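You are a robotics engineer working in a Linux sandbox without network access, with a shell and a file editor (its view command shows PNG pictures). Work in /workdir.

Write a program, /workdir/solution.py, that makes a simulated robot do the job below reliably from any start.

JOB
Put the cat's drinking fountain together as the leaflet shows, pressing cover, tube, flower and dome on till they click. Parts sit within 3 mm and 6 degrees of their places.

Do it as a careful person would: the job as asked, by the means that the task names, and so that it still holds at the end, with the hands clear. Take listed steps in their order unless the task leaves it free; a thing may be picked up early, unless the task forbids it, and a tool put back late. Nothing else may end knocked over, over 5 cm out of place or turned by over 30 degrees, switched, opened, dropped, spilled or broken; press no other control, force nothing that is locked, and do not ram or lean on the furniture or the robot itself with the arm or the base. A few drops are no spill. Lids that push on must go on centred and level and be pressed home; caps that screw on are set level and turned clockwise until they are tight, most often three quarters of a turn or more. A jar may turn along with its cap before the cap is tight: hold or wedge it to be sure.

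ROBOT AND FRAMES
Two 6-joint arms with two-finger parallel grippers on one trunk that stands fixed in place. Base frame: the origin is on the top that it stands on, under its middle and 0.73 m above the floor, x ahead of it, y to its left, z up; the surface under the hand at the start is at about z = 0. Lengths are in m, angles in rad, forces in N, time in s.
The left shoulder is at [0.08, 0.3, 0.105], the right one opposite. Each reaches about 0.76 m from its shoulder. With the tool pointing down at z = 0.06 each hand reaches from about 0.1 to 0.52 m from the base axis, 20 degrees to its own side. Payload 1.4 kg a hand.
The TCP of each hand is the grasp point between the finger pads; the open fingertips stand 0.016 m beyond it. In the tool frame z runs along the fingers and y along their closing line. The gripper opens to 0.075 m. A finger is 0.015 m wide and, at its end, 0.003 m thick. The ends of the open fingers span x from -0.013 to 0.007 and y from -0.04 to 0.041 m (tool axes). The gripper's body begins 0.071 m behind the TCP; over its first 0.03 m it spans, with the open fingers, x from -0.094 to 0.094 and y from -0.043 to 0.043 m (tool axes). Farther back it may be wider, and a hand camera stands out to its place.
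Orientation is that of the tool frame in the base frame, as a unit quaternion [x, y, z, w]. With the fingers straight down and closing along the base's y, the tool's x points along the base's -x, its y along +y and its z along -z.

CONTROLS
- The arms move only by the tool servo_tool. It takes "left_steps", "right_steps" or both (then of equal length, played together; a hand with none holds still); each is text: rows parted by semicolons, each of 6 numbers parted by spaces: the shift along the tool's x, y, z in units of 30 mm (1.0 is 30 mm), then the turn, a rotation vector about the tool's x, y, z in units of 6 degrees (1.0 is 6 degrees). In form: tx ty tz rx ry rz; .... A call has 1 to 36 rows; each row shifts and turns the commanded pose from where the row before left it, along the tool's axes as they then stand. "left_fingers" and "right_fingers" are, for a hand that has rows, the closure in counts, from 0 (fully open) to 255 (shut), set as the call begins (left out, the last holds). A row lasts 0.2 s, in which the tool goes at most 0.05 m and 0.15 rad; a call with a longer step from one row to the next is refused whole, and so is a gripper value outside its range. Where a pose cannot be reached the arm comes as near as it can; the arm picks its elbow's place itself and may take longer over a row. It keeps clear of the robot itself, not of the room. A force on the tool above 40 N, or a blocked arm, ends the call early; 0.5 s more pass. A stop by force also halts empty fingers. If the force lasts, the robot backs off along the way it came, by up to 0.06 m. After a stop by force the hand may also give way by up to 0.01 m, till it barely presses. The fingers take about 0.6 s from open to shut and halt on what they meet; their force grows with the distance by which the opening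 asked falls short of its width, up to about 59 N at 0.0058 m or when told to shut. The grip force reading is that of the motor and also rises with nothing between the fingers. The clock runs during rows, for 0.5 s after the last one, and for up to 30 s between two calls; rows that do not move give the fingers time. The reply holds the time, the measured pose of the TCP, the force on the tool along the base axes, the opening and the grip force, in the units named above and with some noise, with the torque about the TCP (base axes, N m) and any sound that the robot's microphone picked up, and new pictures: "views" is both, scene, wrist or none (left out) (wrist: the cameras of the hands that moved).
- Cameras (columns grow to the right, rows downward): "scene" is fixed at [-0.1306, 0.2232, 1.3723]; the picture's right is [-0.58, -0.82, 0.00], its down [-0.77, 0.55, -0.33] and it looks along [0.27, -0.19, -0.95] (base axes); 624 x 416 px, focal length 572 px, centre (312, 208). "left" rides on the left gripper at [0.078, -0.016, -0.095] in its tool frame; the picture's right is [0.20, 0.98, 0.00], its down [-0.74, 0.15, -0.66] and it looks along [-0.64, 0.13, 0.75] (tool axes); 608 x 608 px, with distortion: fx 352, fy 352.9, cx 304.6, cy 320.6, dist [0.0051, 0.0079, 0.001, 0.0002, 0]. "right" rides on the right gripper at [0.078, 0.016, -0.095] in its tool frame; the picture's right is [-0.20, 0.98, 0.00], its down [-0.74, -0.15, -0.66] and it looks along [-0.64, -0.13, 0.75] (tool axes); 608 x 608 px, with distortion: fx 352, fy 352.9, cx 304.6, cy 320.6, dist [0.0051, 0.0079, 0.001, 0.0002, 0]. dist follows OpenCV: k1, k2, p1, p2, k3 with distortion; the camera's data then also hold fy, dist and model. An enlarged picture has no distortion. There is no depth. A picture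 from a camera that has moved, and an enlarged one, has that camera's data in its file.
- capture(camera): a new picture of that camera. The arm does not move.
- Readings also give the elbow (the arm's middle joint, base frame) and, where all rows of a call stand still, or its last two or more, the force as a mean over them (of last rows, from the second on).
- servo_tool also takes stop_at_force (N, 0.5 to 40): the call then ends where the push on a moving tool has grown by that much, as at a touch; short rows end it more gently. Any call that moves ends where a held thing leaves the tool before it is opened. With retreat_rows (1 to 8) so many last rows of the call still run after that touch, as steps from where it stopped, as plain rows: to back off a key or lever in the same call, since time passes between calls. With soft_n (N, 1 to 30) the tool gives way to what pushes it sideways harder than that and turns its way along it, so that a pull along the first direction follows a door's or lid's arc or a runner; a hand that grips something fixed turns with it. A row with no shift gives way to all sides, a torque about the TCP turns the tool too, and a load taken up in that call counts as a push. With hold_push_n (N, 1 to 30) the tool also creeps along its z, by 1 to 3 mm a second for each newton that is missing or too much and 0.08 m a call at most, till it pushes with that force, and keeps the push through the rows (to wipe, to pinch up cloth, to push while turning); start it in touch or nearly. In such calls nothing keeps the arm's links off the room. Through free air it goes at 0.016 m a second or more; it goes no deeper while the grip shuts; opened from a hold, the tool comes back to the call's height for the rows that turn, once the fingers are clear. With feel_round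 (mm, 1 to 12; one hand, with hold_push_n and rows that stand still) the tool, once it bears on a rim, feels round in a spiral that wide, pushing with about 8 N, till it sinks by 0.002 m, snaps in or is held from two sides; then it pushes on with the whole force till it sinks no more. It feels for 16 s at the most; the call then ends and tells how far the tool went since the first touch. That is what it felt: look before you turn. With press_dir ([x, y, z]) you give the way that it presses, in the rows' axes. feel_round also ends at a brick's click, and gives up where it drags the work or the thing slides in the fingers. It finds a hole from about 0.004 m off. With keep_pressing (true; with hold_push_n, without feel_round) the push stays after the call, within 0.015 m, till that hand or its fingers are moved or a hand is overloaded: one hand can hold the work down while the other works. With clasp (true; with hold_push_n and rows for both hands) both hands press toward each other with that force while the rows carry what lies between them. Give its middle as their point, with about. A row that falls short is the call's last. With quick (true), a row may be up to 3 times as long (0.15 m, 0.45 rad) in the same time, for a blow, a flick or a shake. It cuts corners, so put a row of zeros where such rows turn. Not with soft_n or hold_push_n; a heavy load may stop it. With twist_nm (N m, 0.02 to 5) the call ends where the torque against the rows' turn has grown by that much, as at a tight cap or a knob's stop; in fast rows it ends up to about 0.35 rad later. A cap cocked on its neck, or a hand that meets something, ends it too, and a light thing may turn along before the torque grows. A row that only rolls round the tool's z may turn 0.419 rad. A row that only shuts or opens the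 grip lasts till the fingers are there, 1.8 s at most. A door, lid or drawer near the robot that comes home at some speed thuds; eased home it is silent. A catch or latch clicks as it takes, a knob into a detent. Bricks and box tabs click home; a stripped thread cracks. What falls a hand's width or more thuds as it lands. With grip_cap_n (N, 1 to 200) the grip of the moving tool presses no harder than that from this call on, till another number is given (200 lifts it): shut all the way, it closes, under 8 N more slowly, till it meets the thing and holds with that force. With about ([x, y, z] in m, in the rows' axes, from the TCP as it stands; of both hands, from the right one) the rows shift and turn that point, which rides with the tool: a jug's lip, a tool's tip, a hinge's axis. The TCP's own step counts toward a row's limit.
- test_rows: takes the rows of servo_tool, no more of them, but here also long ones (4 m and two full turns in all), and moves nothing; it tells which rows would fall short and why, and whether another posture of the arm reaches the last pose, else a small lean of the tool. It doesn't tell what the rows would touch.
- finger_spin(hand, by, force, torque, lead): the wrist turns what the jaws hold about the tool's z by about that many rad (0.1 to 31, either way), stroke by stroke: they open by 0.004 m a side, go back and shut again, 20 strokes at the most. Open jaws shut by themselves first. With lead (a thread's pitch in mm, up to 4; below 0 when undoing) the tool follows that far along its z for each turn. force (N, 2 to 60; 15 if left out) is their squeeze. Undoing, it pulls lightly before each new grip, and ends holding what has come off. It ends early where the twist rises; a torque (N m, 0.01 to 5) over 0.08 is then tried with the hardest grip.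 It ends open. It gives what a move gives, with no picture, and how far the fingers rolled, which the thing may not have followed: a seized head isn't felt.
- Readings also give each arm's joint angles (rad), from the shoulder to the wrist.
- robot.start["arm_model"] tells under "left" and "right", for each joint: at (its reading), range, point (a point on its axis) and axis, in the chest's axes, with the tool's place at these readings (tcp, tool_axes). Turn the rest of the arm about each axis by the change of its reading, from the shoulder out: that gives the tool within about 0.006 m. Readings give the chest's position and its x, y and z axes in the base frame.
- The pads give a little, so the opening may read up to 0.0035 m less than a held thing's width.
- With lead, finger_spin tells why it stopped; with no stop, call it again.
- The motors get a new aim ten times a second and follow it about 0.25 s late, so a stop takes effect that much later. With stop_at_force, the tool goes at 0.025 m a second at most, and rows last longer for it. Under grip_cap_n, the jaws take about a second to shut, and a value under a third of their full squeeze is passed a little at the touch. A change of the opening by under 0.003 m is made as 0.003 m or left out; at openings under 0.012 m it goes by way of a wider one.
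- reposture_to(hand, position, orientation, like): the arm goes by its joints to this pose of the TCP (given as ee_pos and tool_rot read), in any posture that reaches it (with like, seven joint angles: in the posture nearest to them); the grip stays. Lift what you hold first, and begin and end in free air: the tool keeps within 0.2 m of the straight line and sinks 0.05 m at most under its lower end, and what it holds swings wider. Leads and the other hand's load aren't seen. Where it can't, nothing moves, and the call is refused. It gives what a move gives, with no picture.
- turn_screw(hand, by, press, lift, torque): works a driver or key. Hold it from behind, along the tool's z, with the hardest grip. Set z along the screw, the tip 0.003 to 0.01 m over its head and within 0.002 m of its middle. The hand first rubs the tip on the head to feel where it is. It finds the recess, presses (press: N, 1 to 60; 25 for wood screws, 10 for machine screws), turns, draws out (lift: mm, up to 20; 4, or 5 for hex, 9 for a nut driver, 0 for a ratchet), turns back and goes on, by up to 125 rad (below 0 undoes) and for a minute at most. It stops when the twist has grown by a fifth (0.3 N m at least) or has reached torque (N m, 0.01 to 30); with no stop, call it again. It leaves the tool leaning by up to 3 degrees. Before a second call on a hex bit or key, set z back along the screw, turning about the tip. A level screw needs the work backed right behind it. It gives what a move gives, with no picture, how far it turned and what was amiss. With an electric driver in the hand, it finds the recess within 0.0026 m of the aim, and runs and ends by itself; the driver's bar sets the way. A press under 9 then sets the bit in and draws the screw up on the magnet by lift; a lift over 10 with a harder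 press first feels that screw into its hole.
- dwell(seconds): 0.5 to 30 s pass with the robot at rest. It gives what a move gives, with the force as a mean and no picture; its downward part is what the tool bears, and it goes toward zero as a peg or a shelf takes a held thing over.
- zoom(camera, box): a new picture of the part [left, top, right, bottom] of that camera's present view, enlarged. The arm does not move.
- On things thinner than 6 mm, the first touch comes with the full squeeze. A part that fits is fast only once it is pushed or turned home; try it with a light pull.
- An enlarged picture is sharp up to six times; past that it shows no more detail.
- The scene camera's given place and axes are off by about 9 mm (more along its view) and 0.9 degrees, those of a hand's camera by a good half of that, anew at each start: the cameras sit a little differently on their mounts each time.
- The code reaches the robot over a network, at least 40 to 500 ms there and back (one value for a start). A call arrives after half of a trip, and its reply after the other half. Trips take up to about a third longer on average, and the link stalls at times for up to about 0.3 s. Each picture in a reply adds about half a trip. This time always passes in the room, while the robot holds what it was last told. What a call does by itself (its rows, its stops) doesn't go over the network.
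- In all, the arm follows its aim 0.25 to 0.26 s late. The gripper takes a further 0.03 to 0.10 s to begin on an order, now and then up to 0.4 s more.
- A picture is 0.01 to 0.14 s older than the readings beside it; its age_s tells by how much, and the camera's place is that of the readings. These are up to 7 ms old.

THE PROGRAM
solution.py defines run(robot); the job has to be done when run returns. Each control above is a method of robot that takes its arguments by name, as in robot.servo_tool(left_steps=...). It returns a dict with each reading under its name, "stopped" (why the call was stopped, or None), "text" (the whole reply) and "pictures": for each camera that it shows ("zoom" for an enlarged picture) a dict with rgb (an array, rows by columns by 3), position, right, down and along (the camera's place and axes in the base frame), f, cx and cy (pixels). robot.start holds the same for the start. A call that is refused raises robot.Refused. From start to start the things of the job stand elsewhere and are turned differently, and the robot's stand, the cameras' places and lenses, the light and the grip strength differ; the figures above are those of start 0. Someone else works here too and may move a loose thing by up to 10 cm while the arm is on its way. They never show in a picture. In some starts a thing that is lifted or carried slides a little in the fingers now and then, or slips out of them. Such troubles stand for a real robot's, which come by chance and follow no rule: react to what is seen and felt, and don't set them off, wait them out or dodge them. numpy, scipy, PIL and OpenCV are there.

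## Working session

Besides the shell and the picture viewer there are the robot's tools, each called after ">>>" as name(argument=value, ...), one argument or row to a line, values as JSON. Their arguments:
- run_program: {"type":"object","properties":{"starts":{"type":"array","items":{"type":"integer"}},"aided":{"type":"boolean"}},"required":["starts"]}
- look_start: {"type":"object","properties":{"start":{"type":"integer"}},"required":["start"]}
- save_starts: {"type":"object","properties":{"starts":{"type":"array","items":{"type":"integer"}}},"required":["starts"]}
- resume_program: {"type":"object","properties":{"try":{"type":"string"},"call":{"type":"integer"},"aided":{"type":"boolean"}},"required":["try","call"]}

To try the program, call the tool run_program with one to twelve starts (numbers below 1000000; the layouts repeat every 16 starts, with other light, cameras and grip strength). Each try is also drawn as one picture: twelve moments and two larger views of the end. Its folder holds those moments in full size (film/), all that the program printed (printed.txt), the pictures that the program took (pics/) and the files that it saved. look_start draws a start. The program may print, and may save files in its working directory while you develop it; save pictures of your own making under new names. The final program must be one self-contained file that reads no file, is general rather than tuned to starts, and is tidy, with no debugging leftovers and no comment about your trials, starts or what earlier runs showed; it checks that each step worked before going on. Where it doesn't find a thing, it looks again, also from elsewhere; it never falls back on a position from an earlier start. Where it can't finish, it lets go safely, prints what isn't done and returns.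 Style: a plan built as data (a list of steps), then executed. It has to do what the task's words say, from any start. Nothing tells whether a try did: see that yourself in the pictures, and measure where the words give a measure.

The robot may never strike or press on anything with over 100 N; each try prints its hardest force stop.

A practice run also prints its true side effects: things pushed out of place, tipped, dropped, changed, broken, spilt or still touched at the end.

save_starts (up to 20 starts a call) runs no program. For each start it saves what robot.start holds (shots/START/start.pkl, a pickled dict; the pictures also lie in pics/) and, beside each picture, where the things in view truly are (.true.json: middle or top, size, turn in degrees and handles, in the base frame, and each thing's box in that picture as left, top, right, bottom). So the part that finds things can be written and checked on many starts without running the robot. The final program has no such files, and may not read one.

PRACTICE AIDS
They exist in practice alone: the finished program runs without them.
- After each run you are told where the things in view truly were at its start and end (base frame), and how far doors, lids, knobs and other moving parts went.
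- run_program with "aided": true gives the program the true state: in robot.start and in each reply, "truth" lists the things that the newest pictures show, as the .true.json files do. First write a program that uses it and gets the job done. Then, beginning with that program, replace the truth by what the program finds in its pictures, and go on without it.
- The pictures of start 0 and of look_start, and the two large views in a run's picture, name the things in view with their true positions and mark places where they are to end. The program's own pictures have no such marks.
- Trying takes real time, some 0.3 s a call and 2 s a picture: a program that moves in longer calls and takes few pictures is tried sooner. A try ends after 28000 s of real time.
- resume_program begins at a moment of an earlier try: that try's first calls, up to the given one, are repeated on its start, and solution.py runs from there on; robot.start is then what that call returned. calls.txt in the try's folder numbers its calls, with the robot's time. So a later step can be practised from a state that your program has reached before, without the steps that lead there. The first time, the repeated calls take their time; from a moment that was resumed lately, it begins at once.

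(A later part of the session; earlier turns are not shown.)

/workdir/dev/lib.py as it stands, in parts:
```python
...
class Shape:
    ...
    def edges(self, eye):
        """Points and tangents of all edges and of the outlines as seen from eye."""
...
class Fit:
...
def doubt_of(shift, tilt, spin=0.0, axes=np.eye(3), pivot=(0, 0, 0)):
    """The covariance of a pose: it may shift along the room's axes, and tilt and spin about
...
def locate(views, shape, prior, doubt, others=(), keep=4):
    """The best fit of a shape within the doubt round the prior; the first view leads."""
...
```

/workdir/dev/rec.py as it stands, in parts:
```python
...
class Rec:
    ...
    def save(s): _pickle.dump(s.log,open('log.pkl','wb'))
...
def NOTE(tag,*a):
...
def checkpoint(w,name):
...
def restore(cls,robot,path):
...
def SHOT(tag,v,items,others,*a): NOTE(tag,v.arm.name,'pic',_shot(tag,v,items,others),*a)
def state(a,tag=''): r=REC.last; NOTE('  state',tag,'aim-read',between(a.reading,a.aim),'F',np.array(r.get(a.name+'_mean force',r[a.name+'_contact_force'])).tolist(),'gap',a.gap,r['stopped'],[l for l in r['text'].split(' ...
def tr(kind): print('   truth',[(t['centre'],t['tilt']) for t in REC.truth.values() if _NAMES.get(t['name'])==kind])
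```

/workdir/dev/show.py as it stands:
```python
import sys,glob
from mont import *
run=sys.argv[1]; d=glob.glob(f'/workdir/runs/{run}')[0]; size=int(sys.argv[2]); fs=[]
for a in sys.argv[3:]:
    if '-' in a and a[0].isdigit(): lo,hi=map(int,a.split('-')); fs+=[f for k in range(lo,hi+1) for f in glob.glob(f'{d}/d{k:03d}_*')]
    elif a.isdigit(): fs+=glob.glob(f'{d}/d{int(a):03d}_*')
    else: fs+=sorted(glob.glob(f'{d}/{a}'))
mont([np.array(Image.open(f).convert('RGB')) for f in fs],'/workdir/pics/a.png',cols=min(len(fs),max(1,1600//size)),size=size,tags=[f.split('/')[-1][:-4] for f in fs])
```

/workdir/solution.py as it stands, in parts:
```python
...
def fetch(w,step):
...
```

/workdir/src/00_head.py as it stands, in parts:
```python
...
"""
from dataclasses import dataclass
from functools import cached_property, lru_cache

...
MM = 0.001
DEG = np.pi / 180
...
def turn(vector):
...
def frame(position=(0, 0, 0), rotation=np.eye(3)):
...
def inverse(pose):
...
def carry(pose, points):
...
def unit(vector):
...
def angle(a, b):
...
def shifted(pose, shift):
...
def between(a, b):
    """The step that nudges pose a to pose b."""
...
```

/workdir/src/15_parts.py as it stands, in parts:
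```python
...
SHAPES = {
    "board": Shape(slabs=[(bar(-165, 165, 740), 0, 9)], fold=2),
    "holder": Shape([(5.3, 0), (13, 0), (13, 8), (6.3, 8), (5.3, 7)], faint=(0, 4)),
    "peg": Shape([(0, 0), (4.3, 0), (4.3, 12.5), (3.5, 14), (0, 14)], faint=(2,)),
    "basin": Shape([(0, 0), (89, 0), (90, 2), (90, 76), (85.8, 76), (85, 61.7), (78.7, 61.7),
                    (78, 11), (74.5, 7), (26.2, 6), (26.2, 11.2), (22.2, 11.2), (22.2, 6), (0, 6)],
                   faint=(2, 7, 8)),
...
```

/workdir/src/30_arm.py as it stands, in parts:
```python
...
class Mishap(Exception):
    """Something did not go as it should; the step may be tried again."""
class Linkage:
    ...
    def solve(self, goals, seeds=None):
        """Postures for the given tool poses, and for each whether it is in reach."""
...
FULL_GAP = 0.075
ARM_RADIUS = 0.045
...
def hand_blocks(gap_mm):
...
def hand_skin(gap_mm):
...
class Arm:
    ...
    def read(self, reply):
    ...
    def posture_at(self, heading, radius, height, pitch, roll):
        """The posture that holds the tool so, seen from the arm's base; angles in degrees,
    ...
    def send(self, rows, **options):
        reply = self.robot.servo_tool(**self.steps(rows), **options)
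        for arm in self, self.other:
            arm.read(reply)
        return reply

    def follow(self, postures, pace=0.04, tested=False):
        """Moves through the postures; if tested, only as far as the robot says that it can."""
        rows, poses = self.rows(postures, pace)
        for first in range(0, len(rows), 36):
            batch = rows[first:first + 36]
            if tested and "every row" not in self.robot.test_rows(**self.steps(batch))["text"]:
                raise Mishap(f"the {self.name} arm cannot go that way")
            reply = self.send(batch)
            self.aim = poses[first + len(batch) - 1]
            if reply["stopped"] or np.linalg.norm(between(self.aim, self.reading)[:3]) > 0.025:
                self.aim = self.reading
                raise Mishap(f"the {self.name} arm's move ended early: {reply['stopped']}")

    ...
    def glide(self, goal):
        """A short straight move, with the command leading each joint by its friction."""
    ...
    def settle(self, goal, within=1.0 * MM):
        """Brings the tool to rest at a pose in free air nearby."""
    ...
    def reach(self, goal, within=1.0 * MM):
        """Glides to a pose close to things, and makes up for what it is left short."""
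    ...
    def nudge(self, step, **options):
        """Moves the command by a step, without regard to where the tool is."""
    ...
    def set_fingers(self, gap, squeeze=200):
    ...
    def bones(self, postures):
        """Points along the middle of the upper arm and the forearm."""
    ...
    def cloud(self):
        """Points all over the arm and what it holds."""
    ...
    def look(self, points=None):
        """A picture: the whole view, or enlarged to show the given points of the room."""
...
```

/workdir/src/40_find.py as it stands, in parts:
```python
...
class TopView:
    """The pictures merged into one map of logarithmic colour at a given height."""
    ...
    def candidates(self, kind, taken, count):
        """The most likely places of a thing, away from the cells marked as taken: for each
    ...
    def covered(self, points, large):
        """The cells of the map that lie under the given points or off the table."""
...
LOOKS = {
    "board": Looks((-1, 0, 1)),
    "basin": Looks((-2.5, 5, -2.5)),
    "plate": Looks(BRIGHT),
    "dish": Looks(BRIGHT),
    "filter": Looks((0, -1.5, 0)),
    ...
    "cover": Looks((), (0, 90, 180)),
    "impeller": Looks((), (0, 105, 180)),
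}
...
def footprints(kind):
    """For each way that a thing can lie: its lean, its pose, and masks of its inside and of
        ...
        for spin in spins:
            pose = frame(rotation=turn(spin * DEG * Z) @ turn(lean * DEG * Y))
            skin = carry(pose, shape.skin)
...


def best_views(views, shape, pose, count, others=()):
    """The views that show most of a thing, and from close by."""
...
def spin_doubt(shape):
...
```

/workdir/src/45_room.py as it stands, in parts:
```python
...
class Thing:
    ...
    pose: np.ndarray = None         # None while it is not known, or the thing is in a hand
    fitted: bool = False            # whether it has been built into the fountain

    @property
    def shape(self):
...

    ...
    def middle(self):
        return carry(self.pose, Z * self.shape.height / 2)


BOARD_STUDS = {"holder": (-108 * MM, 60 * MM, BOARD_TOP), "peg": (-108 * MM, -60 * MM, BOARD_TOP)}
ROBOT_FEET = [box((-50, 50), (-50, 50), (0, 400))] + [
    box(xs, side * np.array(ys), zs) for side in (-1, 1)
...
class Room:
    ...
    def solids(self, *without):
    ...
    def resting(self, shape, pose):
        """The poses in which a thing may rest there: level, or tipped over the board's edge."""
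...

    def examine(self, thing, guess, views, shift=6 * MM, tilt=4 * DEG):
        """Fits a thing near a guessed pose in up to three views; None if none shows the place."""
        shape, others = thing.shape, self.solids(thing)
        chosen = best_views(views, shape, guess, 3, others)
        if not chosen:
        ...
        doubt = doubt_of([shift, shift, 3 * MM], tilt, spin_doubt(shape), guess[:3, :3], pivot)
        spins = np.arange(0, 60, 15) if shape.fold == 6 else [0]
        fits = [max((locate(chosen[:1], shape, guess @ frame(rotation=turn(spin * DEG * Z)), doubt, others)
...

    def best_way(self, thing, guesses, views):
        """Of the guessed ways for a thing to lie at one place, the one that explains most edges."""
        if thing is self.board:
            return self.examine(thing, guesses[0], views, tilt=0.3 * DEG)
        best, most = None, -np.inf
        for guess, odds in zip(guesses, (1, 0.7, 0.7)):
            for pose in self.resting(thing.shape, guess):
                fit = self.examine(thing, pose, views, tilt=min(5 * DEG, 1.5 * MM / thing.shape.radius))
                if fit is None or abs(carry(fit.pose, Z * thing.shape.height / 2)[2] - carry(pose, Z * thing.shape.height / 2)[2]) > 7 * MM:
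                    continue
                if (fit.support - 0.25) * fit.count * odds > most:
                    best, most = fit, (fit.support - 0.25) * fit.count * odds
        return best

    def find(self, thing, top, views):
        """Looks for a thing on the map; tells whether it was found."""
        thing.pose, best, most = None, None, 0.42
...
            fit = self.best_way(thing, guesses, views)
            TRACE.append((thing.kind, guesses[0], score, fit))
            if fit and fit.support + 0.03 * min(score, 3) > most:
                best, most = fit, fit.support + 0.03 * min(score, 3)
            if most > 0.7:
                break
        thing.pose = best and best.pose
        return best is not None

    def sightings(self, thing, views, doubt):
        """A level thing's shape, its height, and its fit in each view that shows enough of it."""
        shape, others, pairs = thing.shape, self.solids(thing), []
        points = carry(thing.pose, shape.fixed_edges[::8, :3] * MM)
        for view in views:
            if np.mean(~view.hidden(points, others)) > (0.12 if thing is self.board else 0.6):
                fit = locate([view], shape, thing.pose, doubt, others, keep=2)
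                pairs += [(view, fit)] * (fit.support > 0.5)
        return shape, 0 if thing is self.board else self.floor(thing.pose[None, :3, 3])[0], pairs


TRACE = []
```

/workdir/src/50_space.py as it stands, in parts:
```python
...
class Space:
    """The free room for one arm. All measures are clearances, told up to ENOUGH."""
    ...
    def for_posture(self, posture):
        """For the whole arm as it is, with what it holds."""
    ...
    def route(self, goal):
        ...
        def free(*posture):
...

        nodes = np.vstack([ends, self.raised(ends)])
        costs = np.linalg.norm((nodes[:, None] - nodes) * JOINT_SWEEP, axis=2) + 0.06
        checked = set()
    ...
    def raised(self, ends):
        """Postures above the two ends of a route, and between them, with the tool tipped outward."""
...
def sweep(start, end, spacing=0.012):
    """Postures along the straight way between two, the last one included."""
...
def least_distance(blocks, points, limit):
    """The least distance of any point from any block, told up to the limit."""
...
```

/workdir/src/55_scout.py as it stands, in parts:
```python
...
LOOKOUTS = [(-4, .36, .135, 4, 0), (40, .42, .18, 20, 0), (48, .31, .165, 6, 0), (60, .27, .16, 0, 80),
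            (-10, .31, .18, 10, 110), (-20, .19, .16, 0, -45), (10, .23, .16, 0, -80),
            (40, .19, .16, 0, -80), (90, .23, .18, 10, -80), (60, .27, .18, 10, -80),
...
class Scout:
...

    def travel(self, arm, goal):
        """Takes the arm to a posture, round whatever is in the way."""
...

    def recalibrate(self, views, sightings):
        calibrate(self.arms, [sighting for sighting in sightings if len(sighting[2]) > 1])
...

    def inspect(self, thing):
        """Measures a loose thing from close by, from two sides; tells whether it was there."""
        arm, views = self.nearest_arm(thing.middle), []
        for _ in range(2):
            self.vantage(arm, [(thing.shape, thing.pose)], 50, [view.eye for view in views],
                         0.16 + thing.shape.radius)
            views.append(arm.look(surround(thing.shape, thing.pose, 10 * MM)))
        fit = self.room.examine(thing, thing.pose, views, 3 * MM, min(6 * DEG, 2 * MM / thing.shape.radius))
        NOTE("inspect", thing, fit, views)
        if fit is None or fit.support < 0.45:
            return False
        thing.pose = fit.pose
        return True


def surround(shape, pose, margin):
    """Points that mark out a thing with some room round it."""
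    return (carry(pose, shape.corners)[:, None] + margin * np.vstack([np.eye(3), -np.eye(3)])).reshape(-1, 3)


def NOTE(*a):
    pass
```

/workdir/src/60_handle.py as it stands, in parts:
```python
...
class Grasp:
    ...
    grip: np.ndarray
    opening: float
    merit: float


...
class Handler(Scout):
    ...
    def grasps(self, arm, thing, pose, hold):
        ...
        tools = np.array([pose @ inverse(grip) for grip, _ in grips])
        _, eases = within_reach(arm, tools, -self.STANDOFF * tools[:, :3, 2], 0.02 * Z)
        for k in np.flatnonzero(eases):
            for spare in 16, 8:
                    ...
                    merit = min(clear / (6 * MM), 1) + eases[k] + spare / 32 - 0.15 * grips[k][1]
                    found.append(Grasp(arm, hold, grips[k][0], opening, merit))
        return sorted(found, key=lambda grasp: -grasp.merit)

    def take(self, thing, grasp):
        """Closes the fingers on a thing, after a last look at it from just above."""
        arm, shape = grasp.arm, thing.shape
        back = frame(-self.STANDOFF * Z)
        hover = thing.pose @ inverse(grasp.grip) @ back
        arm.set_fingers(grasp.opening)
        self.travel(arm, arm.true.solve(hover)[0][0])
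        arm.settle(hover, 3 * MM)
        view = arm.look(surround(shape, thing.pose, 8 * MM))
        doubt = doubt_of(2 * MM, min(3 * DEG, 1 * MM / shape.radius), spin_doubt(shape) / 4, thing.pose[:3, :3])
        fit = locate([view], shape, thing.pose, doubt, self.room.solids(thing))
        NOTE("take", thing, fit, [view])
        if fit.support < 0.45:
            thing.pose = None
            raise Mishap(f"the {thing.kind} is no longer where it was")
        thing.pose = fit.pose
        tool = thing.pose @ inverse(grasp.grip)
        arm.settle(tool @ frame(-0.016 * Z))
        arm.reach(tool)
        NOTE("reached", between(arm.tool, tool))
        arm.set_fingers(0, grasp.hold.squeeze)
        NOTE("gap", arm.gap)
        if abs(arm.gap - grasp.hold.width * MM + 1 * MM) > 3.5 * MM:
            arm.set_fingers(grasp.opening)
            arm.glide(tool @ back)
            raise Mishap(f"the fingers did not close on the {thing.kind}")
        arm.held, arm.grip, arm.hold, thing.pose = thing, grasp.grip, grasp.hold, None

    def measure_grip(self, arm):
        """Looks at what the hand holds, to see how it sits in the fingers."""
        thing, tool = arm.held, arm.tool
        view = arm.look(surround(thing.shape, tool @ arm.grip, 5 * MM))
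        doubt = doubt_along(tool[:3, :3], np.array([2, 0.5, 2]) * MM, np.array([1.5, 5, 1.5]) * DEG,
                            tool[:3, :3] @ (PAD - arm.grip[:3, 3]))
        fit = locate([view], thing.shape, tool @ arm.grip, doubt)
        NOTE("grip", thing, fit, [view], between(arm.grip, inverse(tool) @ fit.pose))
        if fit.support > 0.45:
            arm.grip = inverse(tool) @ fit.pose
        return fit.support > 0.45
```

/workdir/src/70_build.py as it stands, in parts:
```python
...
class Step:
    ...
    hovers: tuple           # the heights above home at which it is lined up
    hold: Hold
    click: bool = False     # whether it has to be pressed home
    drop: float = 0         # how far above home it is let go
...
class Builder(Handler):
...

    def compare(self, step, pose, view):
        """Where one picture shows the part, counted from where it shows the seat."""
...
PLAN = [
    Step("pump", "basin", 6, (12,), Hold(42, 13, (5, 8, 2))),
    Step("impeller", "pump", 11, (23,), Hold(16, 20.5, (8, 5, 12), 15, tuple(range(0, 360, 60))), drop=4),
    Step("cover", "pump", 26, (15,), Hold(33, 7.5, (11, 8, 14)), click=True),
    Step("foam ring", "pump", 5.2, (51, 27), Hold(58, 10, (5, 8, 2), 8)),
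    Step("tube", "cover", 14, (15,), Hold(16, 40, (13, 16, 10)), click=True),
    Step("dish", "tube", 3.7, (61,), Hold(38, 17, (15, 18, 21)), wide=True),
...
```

>>> resume_program(
  try="012_start1",
  call=120,
  aided=true,
)

```text
start 1: the program crashed; ended at 233 s after 43 calls; force stops 0; side effects: none; picture: runs/013_start1/film.png
truly, at the start (base frame, m): cordless pump middle [0.263, 0.215, 0.024], turned 132.0 degrees; impeller middle [0.241, -0.109, 0.021], turned 37.0 degrees; foam ring middle [0.106, -0.119, 0.01], turned 18.0 degrees; filter dish middle [0.449, 0.222, 0.022], turned -22.0 degrees; carbon filter middle [0.243, 0.307, 0.019], turned 90.0 degrees; carbon filter middle [0.243, -0.337, 0.019], turned -90.0 degrees; drinking plate middle [0.4, -0.225, 0.021], turned -90.0 degrees; impeller cover middle [0.154, -0.246, 0.018], turned 13.0 degrees; riser tube middle [0.129, 0.225, 0.008], turned -100.0 degrees; flower spout middle [0.094, 0.08, 0.013], turned 105.0 degrees; flower dome middle [0.275, -0.22, 0.018], turned 74.0 degrees; fountain leaflet middle [0.632, -0.186, 0.133], turned -91.0 degrees; fountain basin middle [0.375, -0.015, 0.047], turned -90.0 degrees; drying board middle [0.33, -0.015, 0.012], turned -90.0 degrees; linen napkin middle [0.568, -0.602, 0.131], its own corners [[0.735, -0.441, 0.132], [0.431, -0.437, 0.134], [0.413, -0.744, 0.131], [0.718, -0.749, 0.131]], 100% lying open; badge stand leaflet middle [0.175, -0.309, -0.207], turned -180.0 degrees
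truly, at the end (base frame, m): impeller middle [0.308, -0.139, 0.018], turned 64.0 degrees; foam ring middle [0.106, -0.119, 0.01], turned 18.0 degrees; filter dish middle [0.449, 0.222, 0.022], turned -22.0 degrees; carbon filter middle [0.243, 0.307, 0.019], turned 90.0 degrees; carbon filter middle [0.243, -0.337, 0.019], turned -90.0 degrees; drinking plate middle [0.4, -0.225, 0.021], turned -90.0 degrees; impeller cover middle [0.154, -0.246, 0.018], turned 12.0 degrees; riser tube middle [0.129, 0.225, 0.008], turned -100.0 degrees; flower spout middle [0.094, 0.08, 0.013], turned 105.0 degrees; flower dome middle [0.275, -0.22, 0.018], turned 74.0 degrees; drying board middle [0.33, -0.015, 0.012], turned -90.0 degrees; fountain basin middle [0.375, -0.015, 0.047], turned -90.0 degrees; fountain leaflet middle [0.632, -0.186, 0.133], turned -91.0 degrees; linen napkin middle [0.568, -0.602, 0.131], its own corners [[0.735, -0.441, 0.132], [0.431, -0.437, 0.134], [0.413, -0.744, 0.131], [0.718, -0.749, 0.131]], 100% lying open; badge stand leaflet middle [0.175, -0.309, -0.207], turned -180.0 degrees
merit 1.2745433284901155
#130 t174 compare right pic 1 0.72 280 0.49 102 [ 2.  -1.8 -3.5] [ 2.4 -1.4 -4.8 -0.   0.3  0. ]
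#131 t174 compare left pic 2 0.66 521 0.58 68 [ 1.  -1.3 -5.1] [ 2.2 -1.7 -4.5 -0.4 -0.  -0. ]
#131 t174 miss [-2.2  0.9  6.3 -0.2 -0.   0. ] [0.2 0.1 0.3 0.3 0.3 0.3]
#137 t187 compare right pic 3 0.73 276 0.5 104 [ 1.9 -1.9 -3.6] [ 2.2 -1.3 -5.3  0.2  0.3  0. ]
#138 t187 compare left pic 4 0.66 521 0.59 65 [ 0.7 -1.4 -4.9] [ 1.9 -1.6 -4.8 -0.3  0.  -0. ]
#138 t187 miss [ 1.4 -0.3  0.  -0.3  0.   0. ] [0.2 0.1 0.3 0.2 0.2 0.2]
#143 t197 compare right pic 5 0.69 268 0.49 106 [ 1.7 -1.9 -3.4] [ 2.7 -0.8 -5.2  0.2  0.3  0. ]
#144 t197 compare left pic 6 0.69 502 0.58 69 [ 1.4 -0.9 -5.1] [ 2.3 -1.  -5.  -0.2 -0.  -0. ]
#144 t197 miss [-0.3  0.2 -0.8  0.   0.1  0. ] [0.2 0.1 0.2 0.2 0.2 0.2]
#145 t198 down [-1.2  1.1 -4.3  0.3  0.3  0. ]
#145 t198   state  aim-read [-1.4  1.2 -5.8  0.2  0.4 -0.1] F [0.3, -0.8, -0.1] gap 0.0416 None []
#146 t199 down [-0.9  0.4 -0.3  0.1  0.1  0. ]
#146 t199   state  aim-read [-1.1  0.5 -5.8 -0.   0.2 -0.1] F [2.9, -2.5, -0.4] gap 0.0416 None []
#150 t203 compare right pic 7 0.76 388 0.48 102 [ 1.7 -1.8 -3.1] [-1.   0.   0.3 -0.   0.1 -0. ]
   truth [([0.375, -0.015, 0.032], 0)]
CHECKPOINT pump call 150
113.82481551170349
#156 t212 inspect impeller sup 0.35 n564 err[-70.5  29.5  10.9] tilt 0.3/90 pic 8 9
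#163 t233 take impeller sup 0.00 n574 err[-69.8  29.4   6.2] tilt 1.1/90 pic 10
Traceback (most recent call last):
  File "solution.py", line 1748, in run
    if not a.held: a=fetch(w,step)
                     ~~~~~^^^^^^^^
  File "solution.py", line 1735, in fetch
    w.take(th,g); a=g.arm; a.glide(shifted(a.tool,Z*.025)); w.measure_grip(a); return a
    ~~~~~~^^^^^^
  File "solution.py", line 1524, in take
    raise Mishap(f"the {thing.kind} is no longer where it was")
<run_path>.Mishap: the impeller is no longer where it was
```

```bash
cd /workdir; python - <<'EOF'
import pickle
log=pickle.load(open('runs/013_start1/log.pkl','rb')); last=None
for i,(n,kw,r) in enumerate(log):
    for t in r.get('truth') or []:
        if t['name']=='impeller' and (t['centre'],t['tilt'])!=last: last=(t['centre'],t['tilt']); print(i+120,n,last,t['yaw'])
    if n=='servo_tool' and 28<i<38: print(i+120,r['right_ee_pos'],r['right_contact_force'],r['stopped'],[l for l in r['text'].split('\n') if not l.startswith(('left','right','chest','time'))])
EOF
python dev/show.py '013_*' 400 1 2 7 8 9 10
```

```text
120 start ([0.241, -0.109, 0.021], 0) 37.0
149 [0.271, -0.068, 0.1434] [2.0, 1.0, -0.1] None []
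152 [0.2032, -0.0564, 0.0747] [-0.1, -2.0, 1.3] None []
155 servo_tool ([0.308, -0.139, 0.018], 90) 64.0
155 [0.234, -0.1389, 0.0895] [-2.2, -0.6, -2.0] None []
157 [0.2342, -0.1389, 0.0896] [-2.0, 0.6, -1.2] None []
```

View /workdir/pics/a.png

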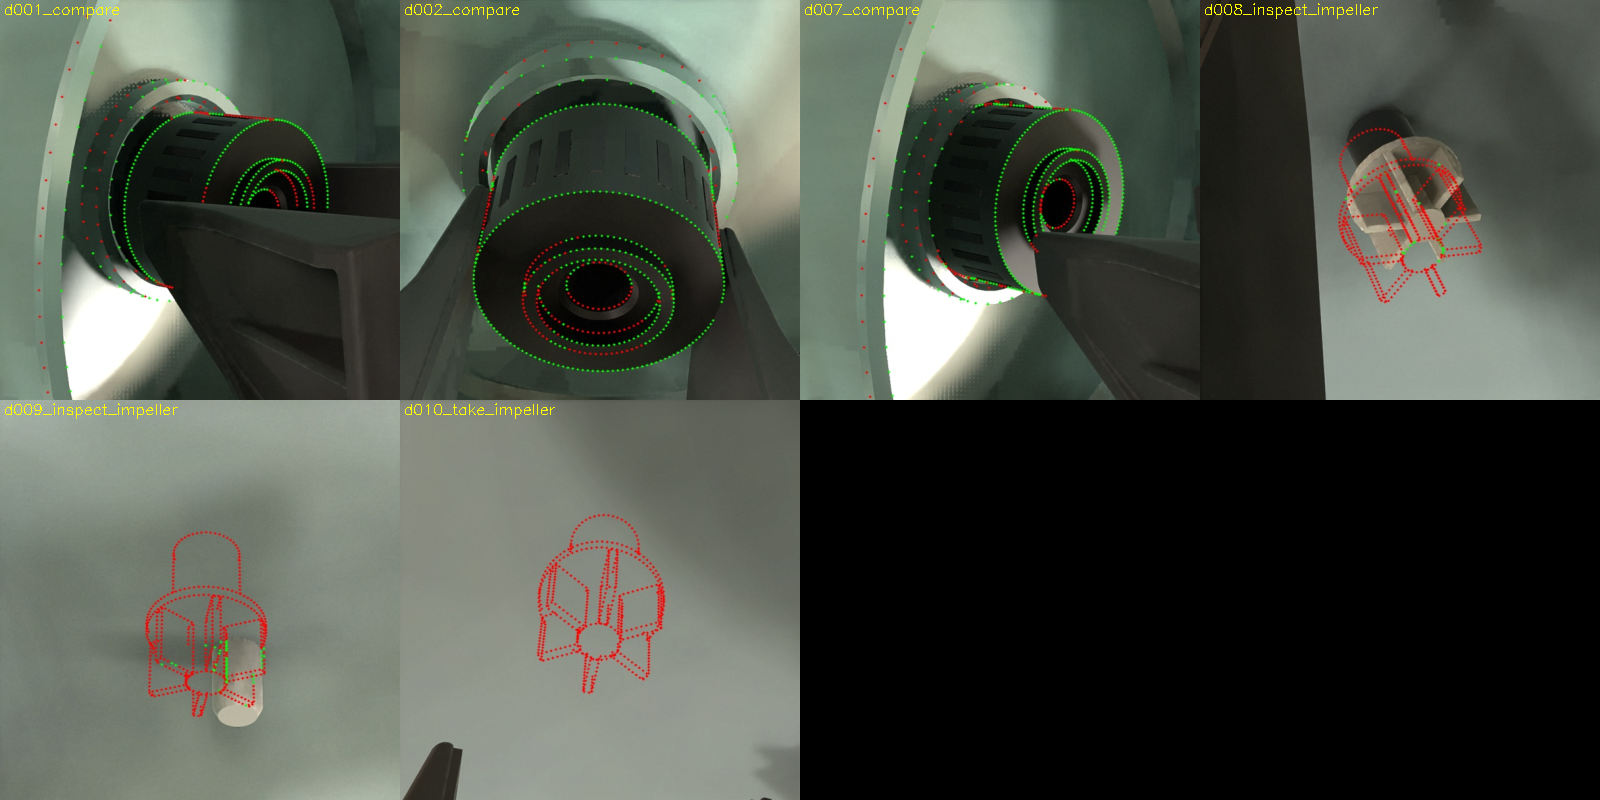

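```bash
cd /workdir
python - <<'EOF'
s=open('src/15_parts.py').read()
s=s.replace("(78, 11), (74.5, 7), (26.2, 6), (26.2, 11.2), (22.2, 11.2), (22.2, 6), (0, 6)]","(78, 13), (74.5, 9), (26.2, 8.5), (26.2, 14.5), (22.2, 14.5), (22.2, 8.5), (0, 8.5)]")
open('src/15_parts.py','w').write(s)
s=open('src/40_find.py').read()
s=s.replace("(0, 105, 180)","(0, 180, 90)")
open('src/40_find.py','w').write(s)

s=open('src/45_room.py').read()
a=s.index('    def best_way('); b=s.index('    def sightings(')
s=s[:a]+'''    def best_way(self, thing, guesses, views):
        """Of the guessed ways for a thing to lie at one place, the one that explains most edges."""
        if thing is self.board:
            return self.examine(thing, guesses[0], views, tilt=0.3 * DEG)
        shape, usual = thing.shape, LOOKS[thing.kind].leans[0] * DEG
        tilt = min(5 * DEG, 1.5 * MM / shape.radius)

        def merit(pose, fit):
            if fit is None or abs((fit.pose - pose)[2] @ [0, 0, shape.height / 2, 1]) > 7 * MM:
                return -np.inf
            odds = 1 if abs(angle(fit.pose[:3, 2], Z) - usual) < 40 * DEG else 0.7
            return (fit.support - 0.25) * fit.count * odds

        poses = [pose for guess in guesses for pose in self.resting(shape, guess)]
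        if len(poses) > 9:
            poses.sort(key=lambda pose: -merit(pose, self.examine(thing, pose, views, tilt=tilt, most=1)))
            del poses[4:]
        tried = [(pose, self.examine(thing, pose, views, tilt=tilt)) for pose in poses]
        best = max(tried, key=lambda pair: merit(*pair))
        return best[1] if merit(*best) > -np.inf else None

    def suspects(self, thing, top, views):
        """Fits at the places of the map where a thing may be, the likeliest first."""
        thing.pose, found = None, []
        taken = top.covered(self.cloud(), thing.shape.radius > 0.05)
        for score, guesses in top.candidates(thing.kind, taken, 7):
            fit = self.best_way(thing, guesses, views) or Fit(self.resting(thing.shape, guesses[0])[0], 0.2, 0, None)
            found.append((fit.support + 0.06 * min(score, 3), fit))
            TRACE.append((thing.kind, guesses[0], score, fit))
            if fit.support > 0.64:
                break
        return [fit for _, fit in sorted(found, key=lambda pair: -pair[0])]

    def find(self, thing, top, views):
        """Looks for a thing on the map; tells whether it was found."""
        for fit in self.suspects(thing, top, views)[:1]:
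            thing.pose = fit.pose if fit.support > 0.38 else None
        return thing.pose is not None

'''+s[b:]
s=s.replace("tilt=4 * DEG):","tilt=4 * DEG, most=3):").replace("best_views(views, shape, guess, 3, others)","best_views(views, shape, guess, most, others)")
s=s.replace("spins = np.arange(0, 60, 15) if shape.fold == 6 else [0]","spins = np.arange(0, 60, 15) if shape.fold == 6 and most > 1 else [0]")
s=s.replace('''    fitted: bool = False            # whether it has been built into the fountain
''','''    fitted: bool = False            # whether it has been built into the fountain
    last_seen: np.ndarray = None    # where to start looking for it once it is lost
''')
s=s.replace('''        return carry(self.pose, Z * self.shape.height / 2)
''','''        return carry(self.pose, Z * self.shape.height / 2)

    def lose(self):
        self.last_seen, self.pose, self.fitted = self.middle, None, False
''')
open('src/45_room.py','w').write(s)
s=open('src/40_find.py').read()
s=s.replace("pose = frame(rotation=turn(spin * DEG * Z) @ turn(lean * DEG * Y))","pose = frame(rotation=turn(spin * DEG * Z) @ turn(lean * DEG * Y) @ turn(30 * DEG * Z * (lean == 90)))")
open('src/40_find.py','w').write(s)

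s=open('src/50_space.py').read()
s=s.replace('''        nodes = np.vstack([ends, self.raised(ends)])
''','''        if all(free(*posture) for posture in sweep(*ends)):
            return ends
        nodes = np.vstack([ends, self.raised(ends)])
''')
open('src/50_space.py','w').write(s)

s=open('src/30_arm.py').read()
s=s.replace('''        for arm in self, self.other:
            arm.read(reply)
        return reply
''','''        for arm in self, self.other:
            arm.read(reply)
        for arm in self, self.other:
            if arm.held and arm.gap < min(arm.hold.width / 2, arm.hold.width - 3) * MM:
                arm.aim = arm.reading
                thing = arm.let_go()
                thing.lose()
                raise Mishap(f"the {thing.kind} has slipped out of the fingers")
        return reply

    def let_go(self):
        """Notes that the held thing now stands by itself."""
        thing, self.held = self.held, None
        thing.pose = self.tool @ self.grip
        return thing
''')
open('src/30_arm.py','w').write(s)

s=open('src/55_scout.py').read()
a=s.index('    def travel('); b=s.index('    def recalibrate(')
s=s[:a]+'''    def travel(self, arm, goal, make_way=True):
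        """Takes the arm to a posture, round whatever is in the way."""
        route = Space(self.room, arm).route(goal)
        if route is None and make_way and not arm.other.held:
            self.park(arm.other)
            route = Space(self.room, arm).route(goal)
        if route is None:
            raise Mishap(f"the {arm.name} arm finds no free way")
        postures = []
        for start, end in zip(route, route[1:]):
            postures += [*sweep(start, end, 0.028), end, end]
        arm.follow(postures[:-1], tested=True)

    def park(self, arm):
        parked = arm.posture_at(*PARKED)
        if np.abs(arm.posture - parked).max() > 0.1:
            self.travel(arm, parked, make_way=False)

    def tour(self):
        """Pictures of the whole table, from the hands that are free."""
        views = []
        for arm in self.arms:
            for lookout in (*LOOKOUTS, PARKED) * (not arm.held):
                with suppress(Mishap):
                    self.travel(arm, arm.posture_at(*lookout))
                    views.append(arm.look())
        return views

'''+s[b:]
a=s.index('    def inspect('); b=s.index('def surround(')
s=s[:a]+'''    def inspect(self, thing):
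        """Measures a loose thing from close by, from two sides; tells whether it was there."""
        room, shape, arm, views = self.room, thing.shape, self.nearest_arm(thing.middle), []
        for _ in range(2):
            self.vantage(arm, [(shape, thing.pose)], 50, [view.eye for view in views], 0.17 + shape.radius)
            views.append(arm.look(surround(shape, thing.pose, 12 * MM)))
        fit = room.examine(thing, thing.pose, views, 3 * MM, min(6 * DEG, 2 * MM / shape.radius))
        if fit is None or fit.support < 0.5:
            NOTE("doubtful", thing, fit, [])
            guesses = [shifted(pose, thing.middle * [1, 1, 0]) for pose in footprints(thing.kind)[1]]
            fit = room.best_way(thing, guesses, views)
        NOTE("inspect", thing, fit, views[-1:])
        if fit is None or fit.support < 0.42:
            thing.pose = None
            return False
        thing.pose = fit.pose
        return True

    def look_about(self, place):
        """Pictures of the surroundings of a place, from three sides."""
        arm, views = self.nearest_arm(place), []
        for _ in range(3):
            with suppress(Mishap):
                self.vantage(arm, [(SHAPES["plate"], frame(place * [1, 1, 0]))], 70,
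                             [view.eye for view in views], 0.3)
                views.append(arm.look())
        return views

    def seek(self, thing):
        """Makes sure of where a loose thing is, looking farther and farther afield if need be."""
        if thing.pose is not None:
            thing.last_seen = thing.middle
            if self.inspect(thing):
                return
        for near in [True] * (thing.last_seen is not None) + [False]:
            views = self.look_about(thing.last_seen) if near else self.tour()
            for fit in self.room.suspects(thing, TopView(views, 0.02), views)[:3]:
                thing.pose = fit.pose
                NOTE("suspect", thing, fit, [])
                if self.inspect(thing):
                    return
        raise Mishap(f"the {thing.kind} is nowhere to be seen")


'''+s[b:]
open('src/55_scout.py','w').write(s)
s=open('src/00_head.py').read()
s=s.replace("from dataclasses import dataclass\n","from contextlib import suppress\nfrom dataclasses import dataclass, replace\n")
open('src/00_head.py','w').write(s)

s=open('src/60_handle.py').read()
a=s.index('    def take('); b=s.index('    def measure_grip(')
s=s[:a]+'''    def take(self, thing, grasp):
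        """Closes the fingers on a thing, after a last look at it from close by."""
        arm, shape, giver = grasp.arm, thing.shape, grasp.arm.other
        handed = giver.held is thing
        pose, back = giver.tool @ giver.grip if handed else thing.pose, frame(-self.STANDOFF * Z)
        hover = pose @ inverse(grasp.grip) @ back
        arm.set_fingers(grasp.opening)
        self.travel(arm, grasp.posture)
        arm.settle(hover, 3 * MM)
        view = arm.look(surround(shape, pose, 8 * MM))
        view.blockers = [body for body in view.blockers if body[0] is not shape]
        doubt = doubt_of(2.2 * MM, min(3 * DEG, 1 * MM / shape.radius), spin_doubt(shape) / 4, pose[:3, :3], Z * shape.height / 2)
        fit = locate([view], shape, pose, doubt, self.room.solids(thing))
        NOTE("take", thing, fit, [view], between(pose, fit.pose))
        if fit.support < 0.42:
            if not handed:
                thing.lose()
            raise Mishap(f"the {thing.kind} is no longer where it was")
        tool = fit.pose @ inverse(grasp.grip)
        arm.settle(tool @ frame(-0.016 * Z))
        arm.reach(tool)
        NOTE("reached", between(arm.tool, tool))
        arm.set_fingers(0, grasp.hold.squeeze)
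        NOTE("gap", arm.gap)
        if abs(arm.gap / MM - grasp.hold.width + 0.5) > 2.6:
            arm.set_fingers(grasp.opening)
            arm.glide(tool @ back)
            raise Mishap(f"the fingers did not close on the {thing.kind}")
        arm.held, arm.hold, arm.grip, thing.pose = thing, grasp.hold, grasp.grip, None
        if handed:
            giver.held = None
            giver.set_fingers(min(giver.gap + 14 * MM, FULL_GAP))
            giver.glide(giver.tool @ back)
        else:
            arm.glide(shifted(arm.tool, 0.025 * Z))
        self.measure_grip(arm)

    def meetings(self, giver, hold, suits):
        """Postures in which the giver can offer its load, each with the other hand's grasp."""
        taker, thing, random = giver.other, giver.held, np.random.default_rng(0)
        opening, skin = min((hold.width + 12) * MM, FULL_GAP), hand_skin(round(giver.gap / MM))
        options = []
        for grip, rank in hold.grips():
            for grip in (grip @ flip for flip in thing.shape.flips):
                meeting = giver.grip @ inverse(grip)
                clear = least_distance(hand_blocks(round(opening / MM)), carry(inverse(meeting), skin), 5 * MM)
                if clear > 1.5 * MM and suits(taker, grip):
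                    options.append((grip, clear / (5 * MM) - 0.15 * rank))
        if not options:
            return
        postures = random.uniform(*(giver.told.limits.T + [[0.15], [-0.15]]), (300000, 6))
        poses = giver.true.pose(postures) @ giver.grip
        kept = np.all(np.abs(poses[:, :3, 3] - [0.27, 0, 0.21]) < [0.08, 0.1, 0.06], 1)
        postures, poses = postures[kept], poses[kept]
        pairs = random.integers(0, [len(poses), len(options)], (8000, 2))
        tools = poses[pairs[:, 0]] @ np.array([inverse(grip) for grip, _ in options])[pairs[:, 1]]
        kept = tools[:, :3, 2] @ unit(np.array([0.5, -taker.side, -0.8])) > 0.5
        pairs, tools = pairs[kept], tools[kept]
        hovers, eases = within_reach(taker, tools @ frame(-self.STANDOFF * Z), self.STANDOFF * tools[:, :3, 2])
        merits = (eases + ease(giver.true, postures[pairs[:, 0]]) + [options[k][1] for k in pairs[:, 1]]
                  - 0.5 * (tools[:, 2, 2] + giver.true.pose(postures[pairs[:, 0]])[:, 2, 2]))
        spaces = [Space(self.room, arm, alone=True) for arm in (giver, taker)]
        for k in [k for k in np.argsort(-merits)[:150] if eases[k]]:
            posture = postures[pairs[k, 0]]
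            apart = np.linalg.norm(giver.bones(posture)[:, None] - taker.bones(hovers[k]), axis=2).min()
            if apart > 2 * ARM_RADIUS + 0.05 and min(spaces[0].for_posture(posture), spaces[1].for_posture(hovers[k])) > 0.02:
                yield posture, Grasp(taker, hold, options[pairs[k, 1]][0], opening, hovers[k], merits[k])

    def hand_over(self, giver, hold, suits):
        """Passes the load to the other hand, in a grip that suits; tells whether there was a way."""
        for posture, grasp in self.meetings(giver, hold, suits):
            NOTE("meeting", posture, grasp.posture, grasp.merit)
            self.park(grasp.arm)
            self.travel(giver, posture)
            self.measure_grip(giver)
            self.take(giver.held, grasp)
            self.park(giver)
            return True
        return False

'''+s[b:]
s=s.replace("    opening: float\n    merit","    opening: float\n    posture: np.ndarray         # in which the arm waits before the thing\n    merit")
s=s.replace('''        _, eases = within_reach(arm, tools, -self.STANDOFF * tools[:, :3, 2], 0.02 * Z)
''','''        ahead = self.STANDOFF * tools[:, :3, 2]
        hovers, eases = within_reach(arm, tools @ frame(-self.STANDOFF * Z), ahead, ahead + 0.025 * Z)
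''').replace("Grasp(arm, hold, grips[k][0], opening, merit)","Grasp(arm, hold, grips[k][0], opening, hovers[k], merit)")
open('src/60_handle.py','w').write(s)

s=open('src/70_build.py').read()
s=s.replace('''    hold: Hold
    click''','''    hold: Hold              # how the part is held to put it in place
    spare: Hold = None      # how it is picked up if it does not stand upright
    click''')
s=s.replace('''    def compare(self''','''    def fetch(self, step):
        """Gets a step's part into a hand, in a grip that lets it be put in place; gives the arm."""
        part = self.room[step.part]
        spaces, verdicts = {arm: Space(self.room, arm, [part], alone=True) for arm in self.arms}, {}

        def suits(arm, grip):
            if step.part == "tube" and grip[2, 2] > 0:
                grip = grip @ part.shape.flips[1]
            key = arm, tuple((grip if part.shape.fold in (1, 2) else grip[:, 2:]).round(3).flat)
            if key not in verdicts:
                verdicts[key] = self.placing(arm, step, grip, spaces[arm])
            return verdicts[key] is not None

        for _ in range(4):
            arm = next((arm for arm in self.arms if arm.held is part), None)
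            if arm is None:
                self.seek(part)
                self.take(part, self.best_grasp(part, part.pose, step, suits))
            elif arm.hold is step.hold and suits(arm, arm.grip):
                if step.part == "tube" and arm.grip[2, 2] > 0:
                    arm.grip = arm.grip @ part.shape.flips[1]
                return arm
            elif arm.hold is step.hold or not self.hand_over(arm, step.hold, suits):
                raise Mishap("put down")
        raise Mishap(f"the {step.part} cannot be taken in a grip that suits")

    def best_grasp(self, part, pose, step, suits):
        for hold in filter(None, (step.hold, step.spare)):
            grasps = sorted((grasp for arm in self.arms for grasp in self.grasps(arm, part, pose, hold)),
                            key=lambda grasp: -grasp.merit)
            if grasps:
                return next((grasp for grasp in grasps if hold is step.spare or suits(grasp.arm, grasp.grip)), grasps[0])
        raise Mishap(f"the {step.part} cannot be reached")

    def compare(self''')
s=s.replace('Step("pump", "basin", 6, (12,), Hold(42, 13, (5, 8, 2)))','Step("pump", "basin", 8.5, (12,), Hold(42, 14, (5, 8, 2)))')
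s=s.replace("15, tuple(range(0, 360, 60))), drop=4)","15, tuple(range(0, 360, 60))),\n         Hold(10.3, 5.5, (180, 270, 200, 250, 225, 165), 15), drop=4)")
s=s.replace("Hold(16, 40, (13, 16, 10)), click","Hold(16, 40, (13, 16, 10)), Hold(16, 16, (270, 255, 285, 240, 90, 105, 120)), click")
open('src/70_build.py','w').write(s)
EOF
cat > dev/x3.py <<'EOF'
def over(w,a,step):
    home,m=w.placing(a,step,a.grip,Space(w.room,a,[],True)); print('merit',m)
    w.travel(a,a.true.solve(shifted(home,Z*(step.hovers[0]+3)*MM)@inverse(a.grip))[0][0])
    return w.line_up(a,step,home)
def letgo(w,a,step,home):
    a.nudge(between(a.aim,a.reading)); th=a.let_go(); a.set_fingers(min(FULL_GAP,(step.hold.width+7)*MM)); th.pose=home; th.fitted=True
    a.glide(shifted(a.tool,Z*.022)); w.glance(a.other,step,home); tr(th.kind)
def run(robot):
    robot=Rec(robot); w=restore(Builder,robot,'/workdir/runs/013_start1/cp_pump.pkl'); t=_time.time(); w.room['pump'].pose[2,3]=.0175
    try:
        for step in PLAN[1:2]:
            a=w.fetch(step); checkpoint(w,step.part+' held')
            home,tool=over(w,a,step)
            goal=shifted(tool,Z*step.drop*MM); a.reach(goal); NOTE('down',between(a.tool,goal)); state(a)
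            letgo(w,a,step,home); checkpoint(w,step.part); print(_time.time()-t)
        step=PLAN[2]; a=w.fetch(step); home,tool=over(w,a,step); _pickle.dump((home,tool),open('ht.pkl','wb')); checkpoint(w,'cover over')
    finally: robot.save()
EOF
./build.sh dev/rec.py dev/x3.py; python -c "import solution"; tail -2 runs/013_start1/calls.txt; head -2 runs/013_start1/calls.txt
```

```text
162 232.9 s servo_tool
163 233.0 s zoom
1 0.1 s capture
2 0.2 s zoom
```

>>> resume_program(
  try="013_start1",
  call=150,
  aided=true,
)

```text
start 1: the program crashed; ended at 470 s after 113 calls; force stops 0; side effects: none; picture: runs/014_start1/film.png
truly, at the start (base frame, m): cordless pump middle [0.263, 0.215, 0.024], turned 132.0 degrees; impeller middle [0.241, -0.109, 0.021], turned 37.0 degrees; foam ring middle [0.106, -0.119, 0.01], turned 18.0 degrees; filter dish middle [0.449, 0.222, 0.022], turned -22.0 degrees; carbon filter middle [0.243, 0.307, 0.019], turned 90.0 degrees; carbon filter middle [0.243, -0.337, 0.019], turned -90.0 degrees; drinking plate middle [0.4, -0.225, 0.021], turned -90.0 degrees; impeller cover middle [0.154, -0.246, 0.018], turned 13.0 degrees; riser tube middle [0.129, 0.225, 0.008], turned -100.0 degrees; flower spout middle [0.094, 0.08, 0.013], turned 105.0 degrees; flower dome middle [0.275, -0.22, 0.018], turned 74.0 degrees; fountain leaflet middle [0.632, -0.186, 0.133], turned -91.0 degrees; fountain basin middle [0.375, -0.015, 0.047], turned -90.0 degrees; drying board middle [0.33, -0.015, 0.012], turned -90.0 degrees; linen napkin middle [0.568, -0.602, 0.131], its own corners [[0.735, -0.441, 0.132], [0.431, -0.437, 0.134], [0.413, -0.744, 0.131], [0.718, -0.749, 0.131]], 100% lying open; badge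 stand leaflet middle [0.175, -0.309, -0.207], turned -180.0 degrees
truly, at the end (base frame, m): cordless pump middle [0.375, -0.015, 0.032], turned 82.0 degrees; impeller middle [0.267, -0.18, 0.017], turned 23.0 degrees; filter dish middle [0.449, 0.222, 0.022], turned -22.0 degrees; carbon filter middle [0.243, 0.307, 0.019], turned 90.0 degrees; carbon filter middle [0.243, -0.337, 0.019], turned -90.0 degrees; drinking plate middle [0.4, -0.225, 0.021], turned -90.0 degrees; impeller cover middle [0.154, -0.246, 0.018], turned 12.0 degrees; riser tube middle [0.129, 0.225, 0.008], turned -100.0 degrees; flower spout middle [0.094, 0.08, 0.013], turned 105.0 degrees; flower dome middle [0.275, -0.22, 0.018], turned 74.0 degrees; fountain basin middle [0.375, -0.015, 0.047], turned -90.0 degrees; fountain leaflet middle [0.632, -0.186, 0.133], turned -91.0 degrees; drying board middle [0.33, -0.015, 0.012], turned -90.0 degrees
#156 t220 doubtful impeller sup 0.33 n579 err[-32.9  74.4  10.2] tilt 0.4/75 pic
#156 t220 inspect impeller sup 0.35 n568 err[-30.5  73.8   8.6] tilt 0.3/75 pic 1
#165 t243 suspect impeller sup 0.78 n66 err[ 85.  315.9   2.1] tilt 81.7/75 pic
#171 t261 doubtful impeller sup 0.00 n463 err[ 85.  315.9   2.1] tilt 81.7/75 pic
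#171 t261 inspect impeller sup 0.14 n485 err[ 86.8 336.2   6.6] tilt 81.9/75 pic 2
#171 t261 suspect impeller sup 0.46 n30 err[201.5  51.2   1.4] tilt 4.3/75 pic
#177 t281 doubtful impeller sup 0.03 n584 err[206.7  49.6   7.2] tilt 7.4/75 pic
#177 t281 inspect impeller sup 0.12 n399 err[224.1  57.3  -3.4] tilt 89.9/75 pic 3
#177 t281 suspect impeller sup 0.51 n508 err[-3.9  9.2  2.7] tilt 99.6/75 pic
#183 t305 doubtful impeller sup 0.28 n561 err[-5.2 11.7  1.9] tilt 94.2/75 pic
#183 t305 inspect impeller sup 0.32 n582 err[-0.8 -2.9  0.7] tilt 84.8/75 pic 4
#245 t415 suspect impeller sup 0.45 n430 err[-0.3 13.2  6.7] tilt 4.4/75 pic
#251 t438 doubtful impeller sup 0.15 n611 err[-0.3  4.1 -3.7] tilt 13.4/75 pic
#251 t438 inspect impeller sup 0.38 n517 err[-0.  -0.1 -0.2] tilt 77.7/75 pic 5
#251 t438 suspect impeller sup 0.41 n24 err[212.5 106.8   1.3] tilt 17.9/75 pic
#257 t457 doubtful impeller sup 0.04 n518 err[214.2 107.6   1.8] tilt 15.0/75 pic
#257 t457 inspect impeller sup 0.16 n371 err[229.6 119.4   0.7] tilt 85.1/75 pic 6
#257 t457 suspect impeller sup 0.35 n469 err[185.2 109.4   5.8] tilt 12.9/75 pic
#263 t470 doubtful impeller sup 0.16 n298 err[180.3 114.2   1.4] tilt 15.7/75 pic
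#263 t470 inspect impeller sup 0.32 n306 err[189.1 116.1   3.4] tilt 78.8/75 pic 7
Traceback (most recent call last):
  File "solution.py", line 1889, in run
    a=w.fetch(step); checkpoint(w,step.part+' held')
  File "solution.py", line 1723, in fetch
    self.seek(part)
    ~~~~~~~~~^^^^^^
  File "solution.py", line 1485, in seek
    raise Mishap(f"the {thing.kind} is nowhere to be seen")
<run_path>.Mishap: the impeller is nowhere to be seen
```

```bash
cd /workdir; python dev/show.py '014_*' 530 4 5 7
```

```text
(no output)
```

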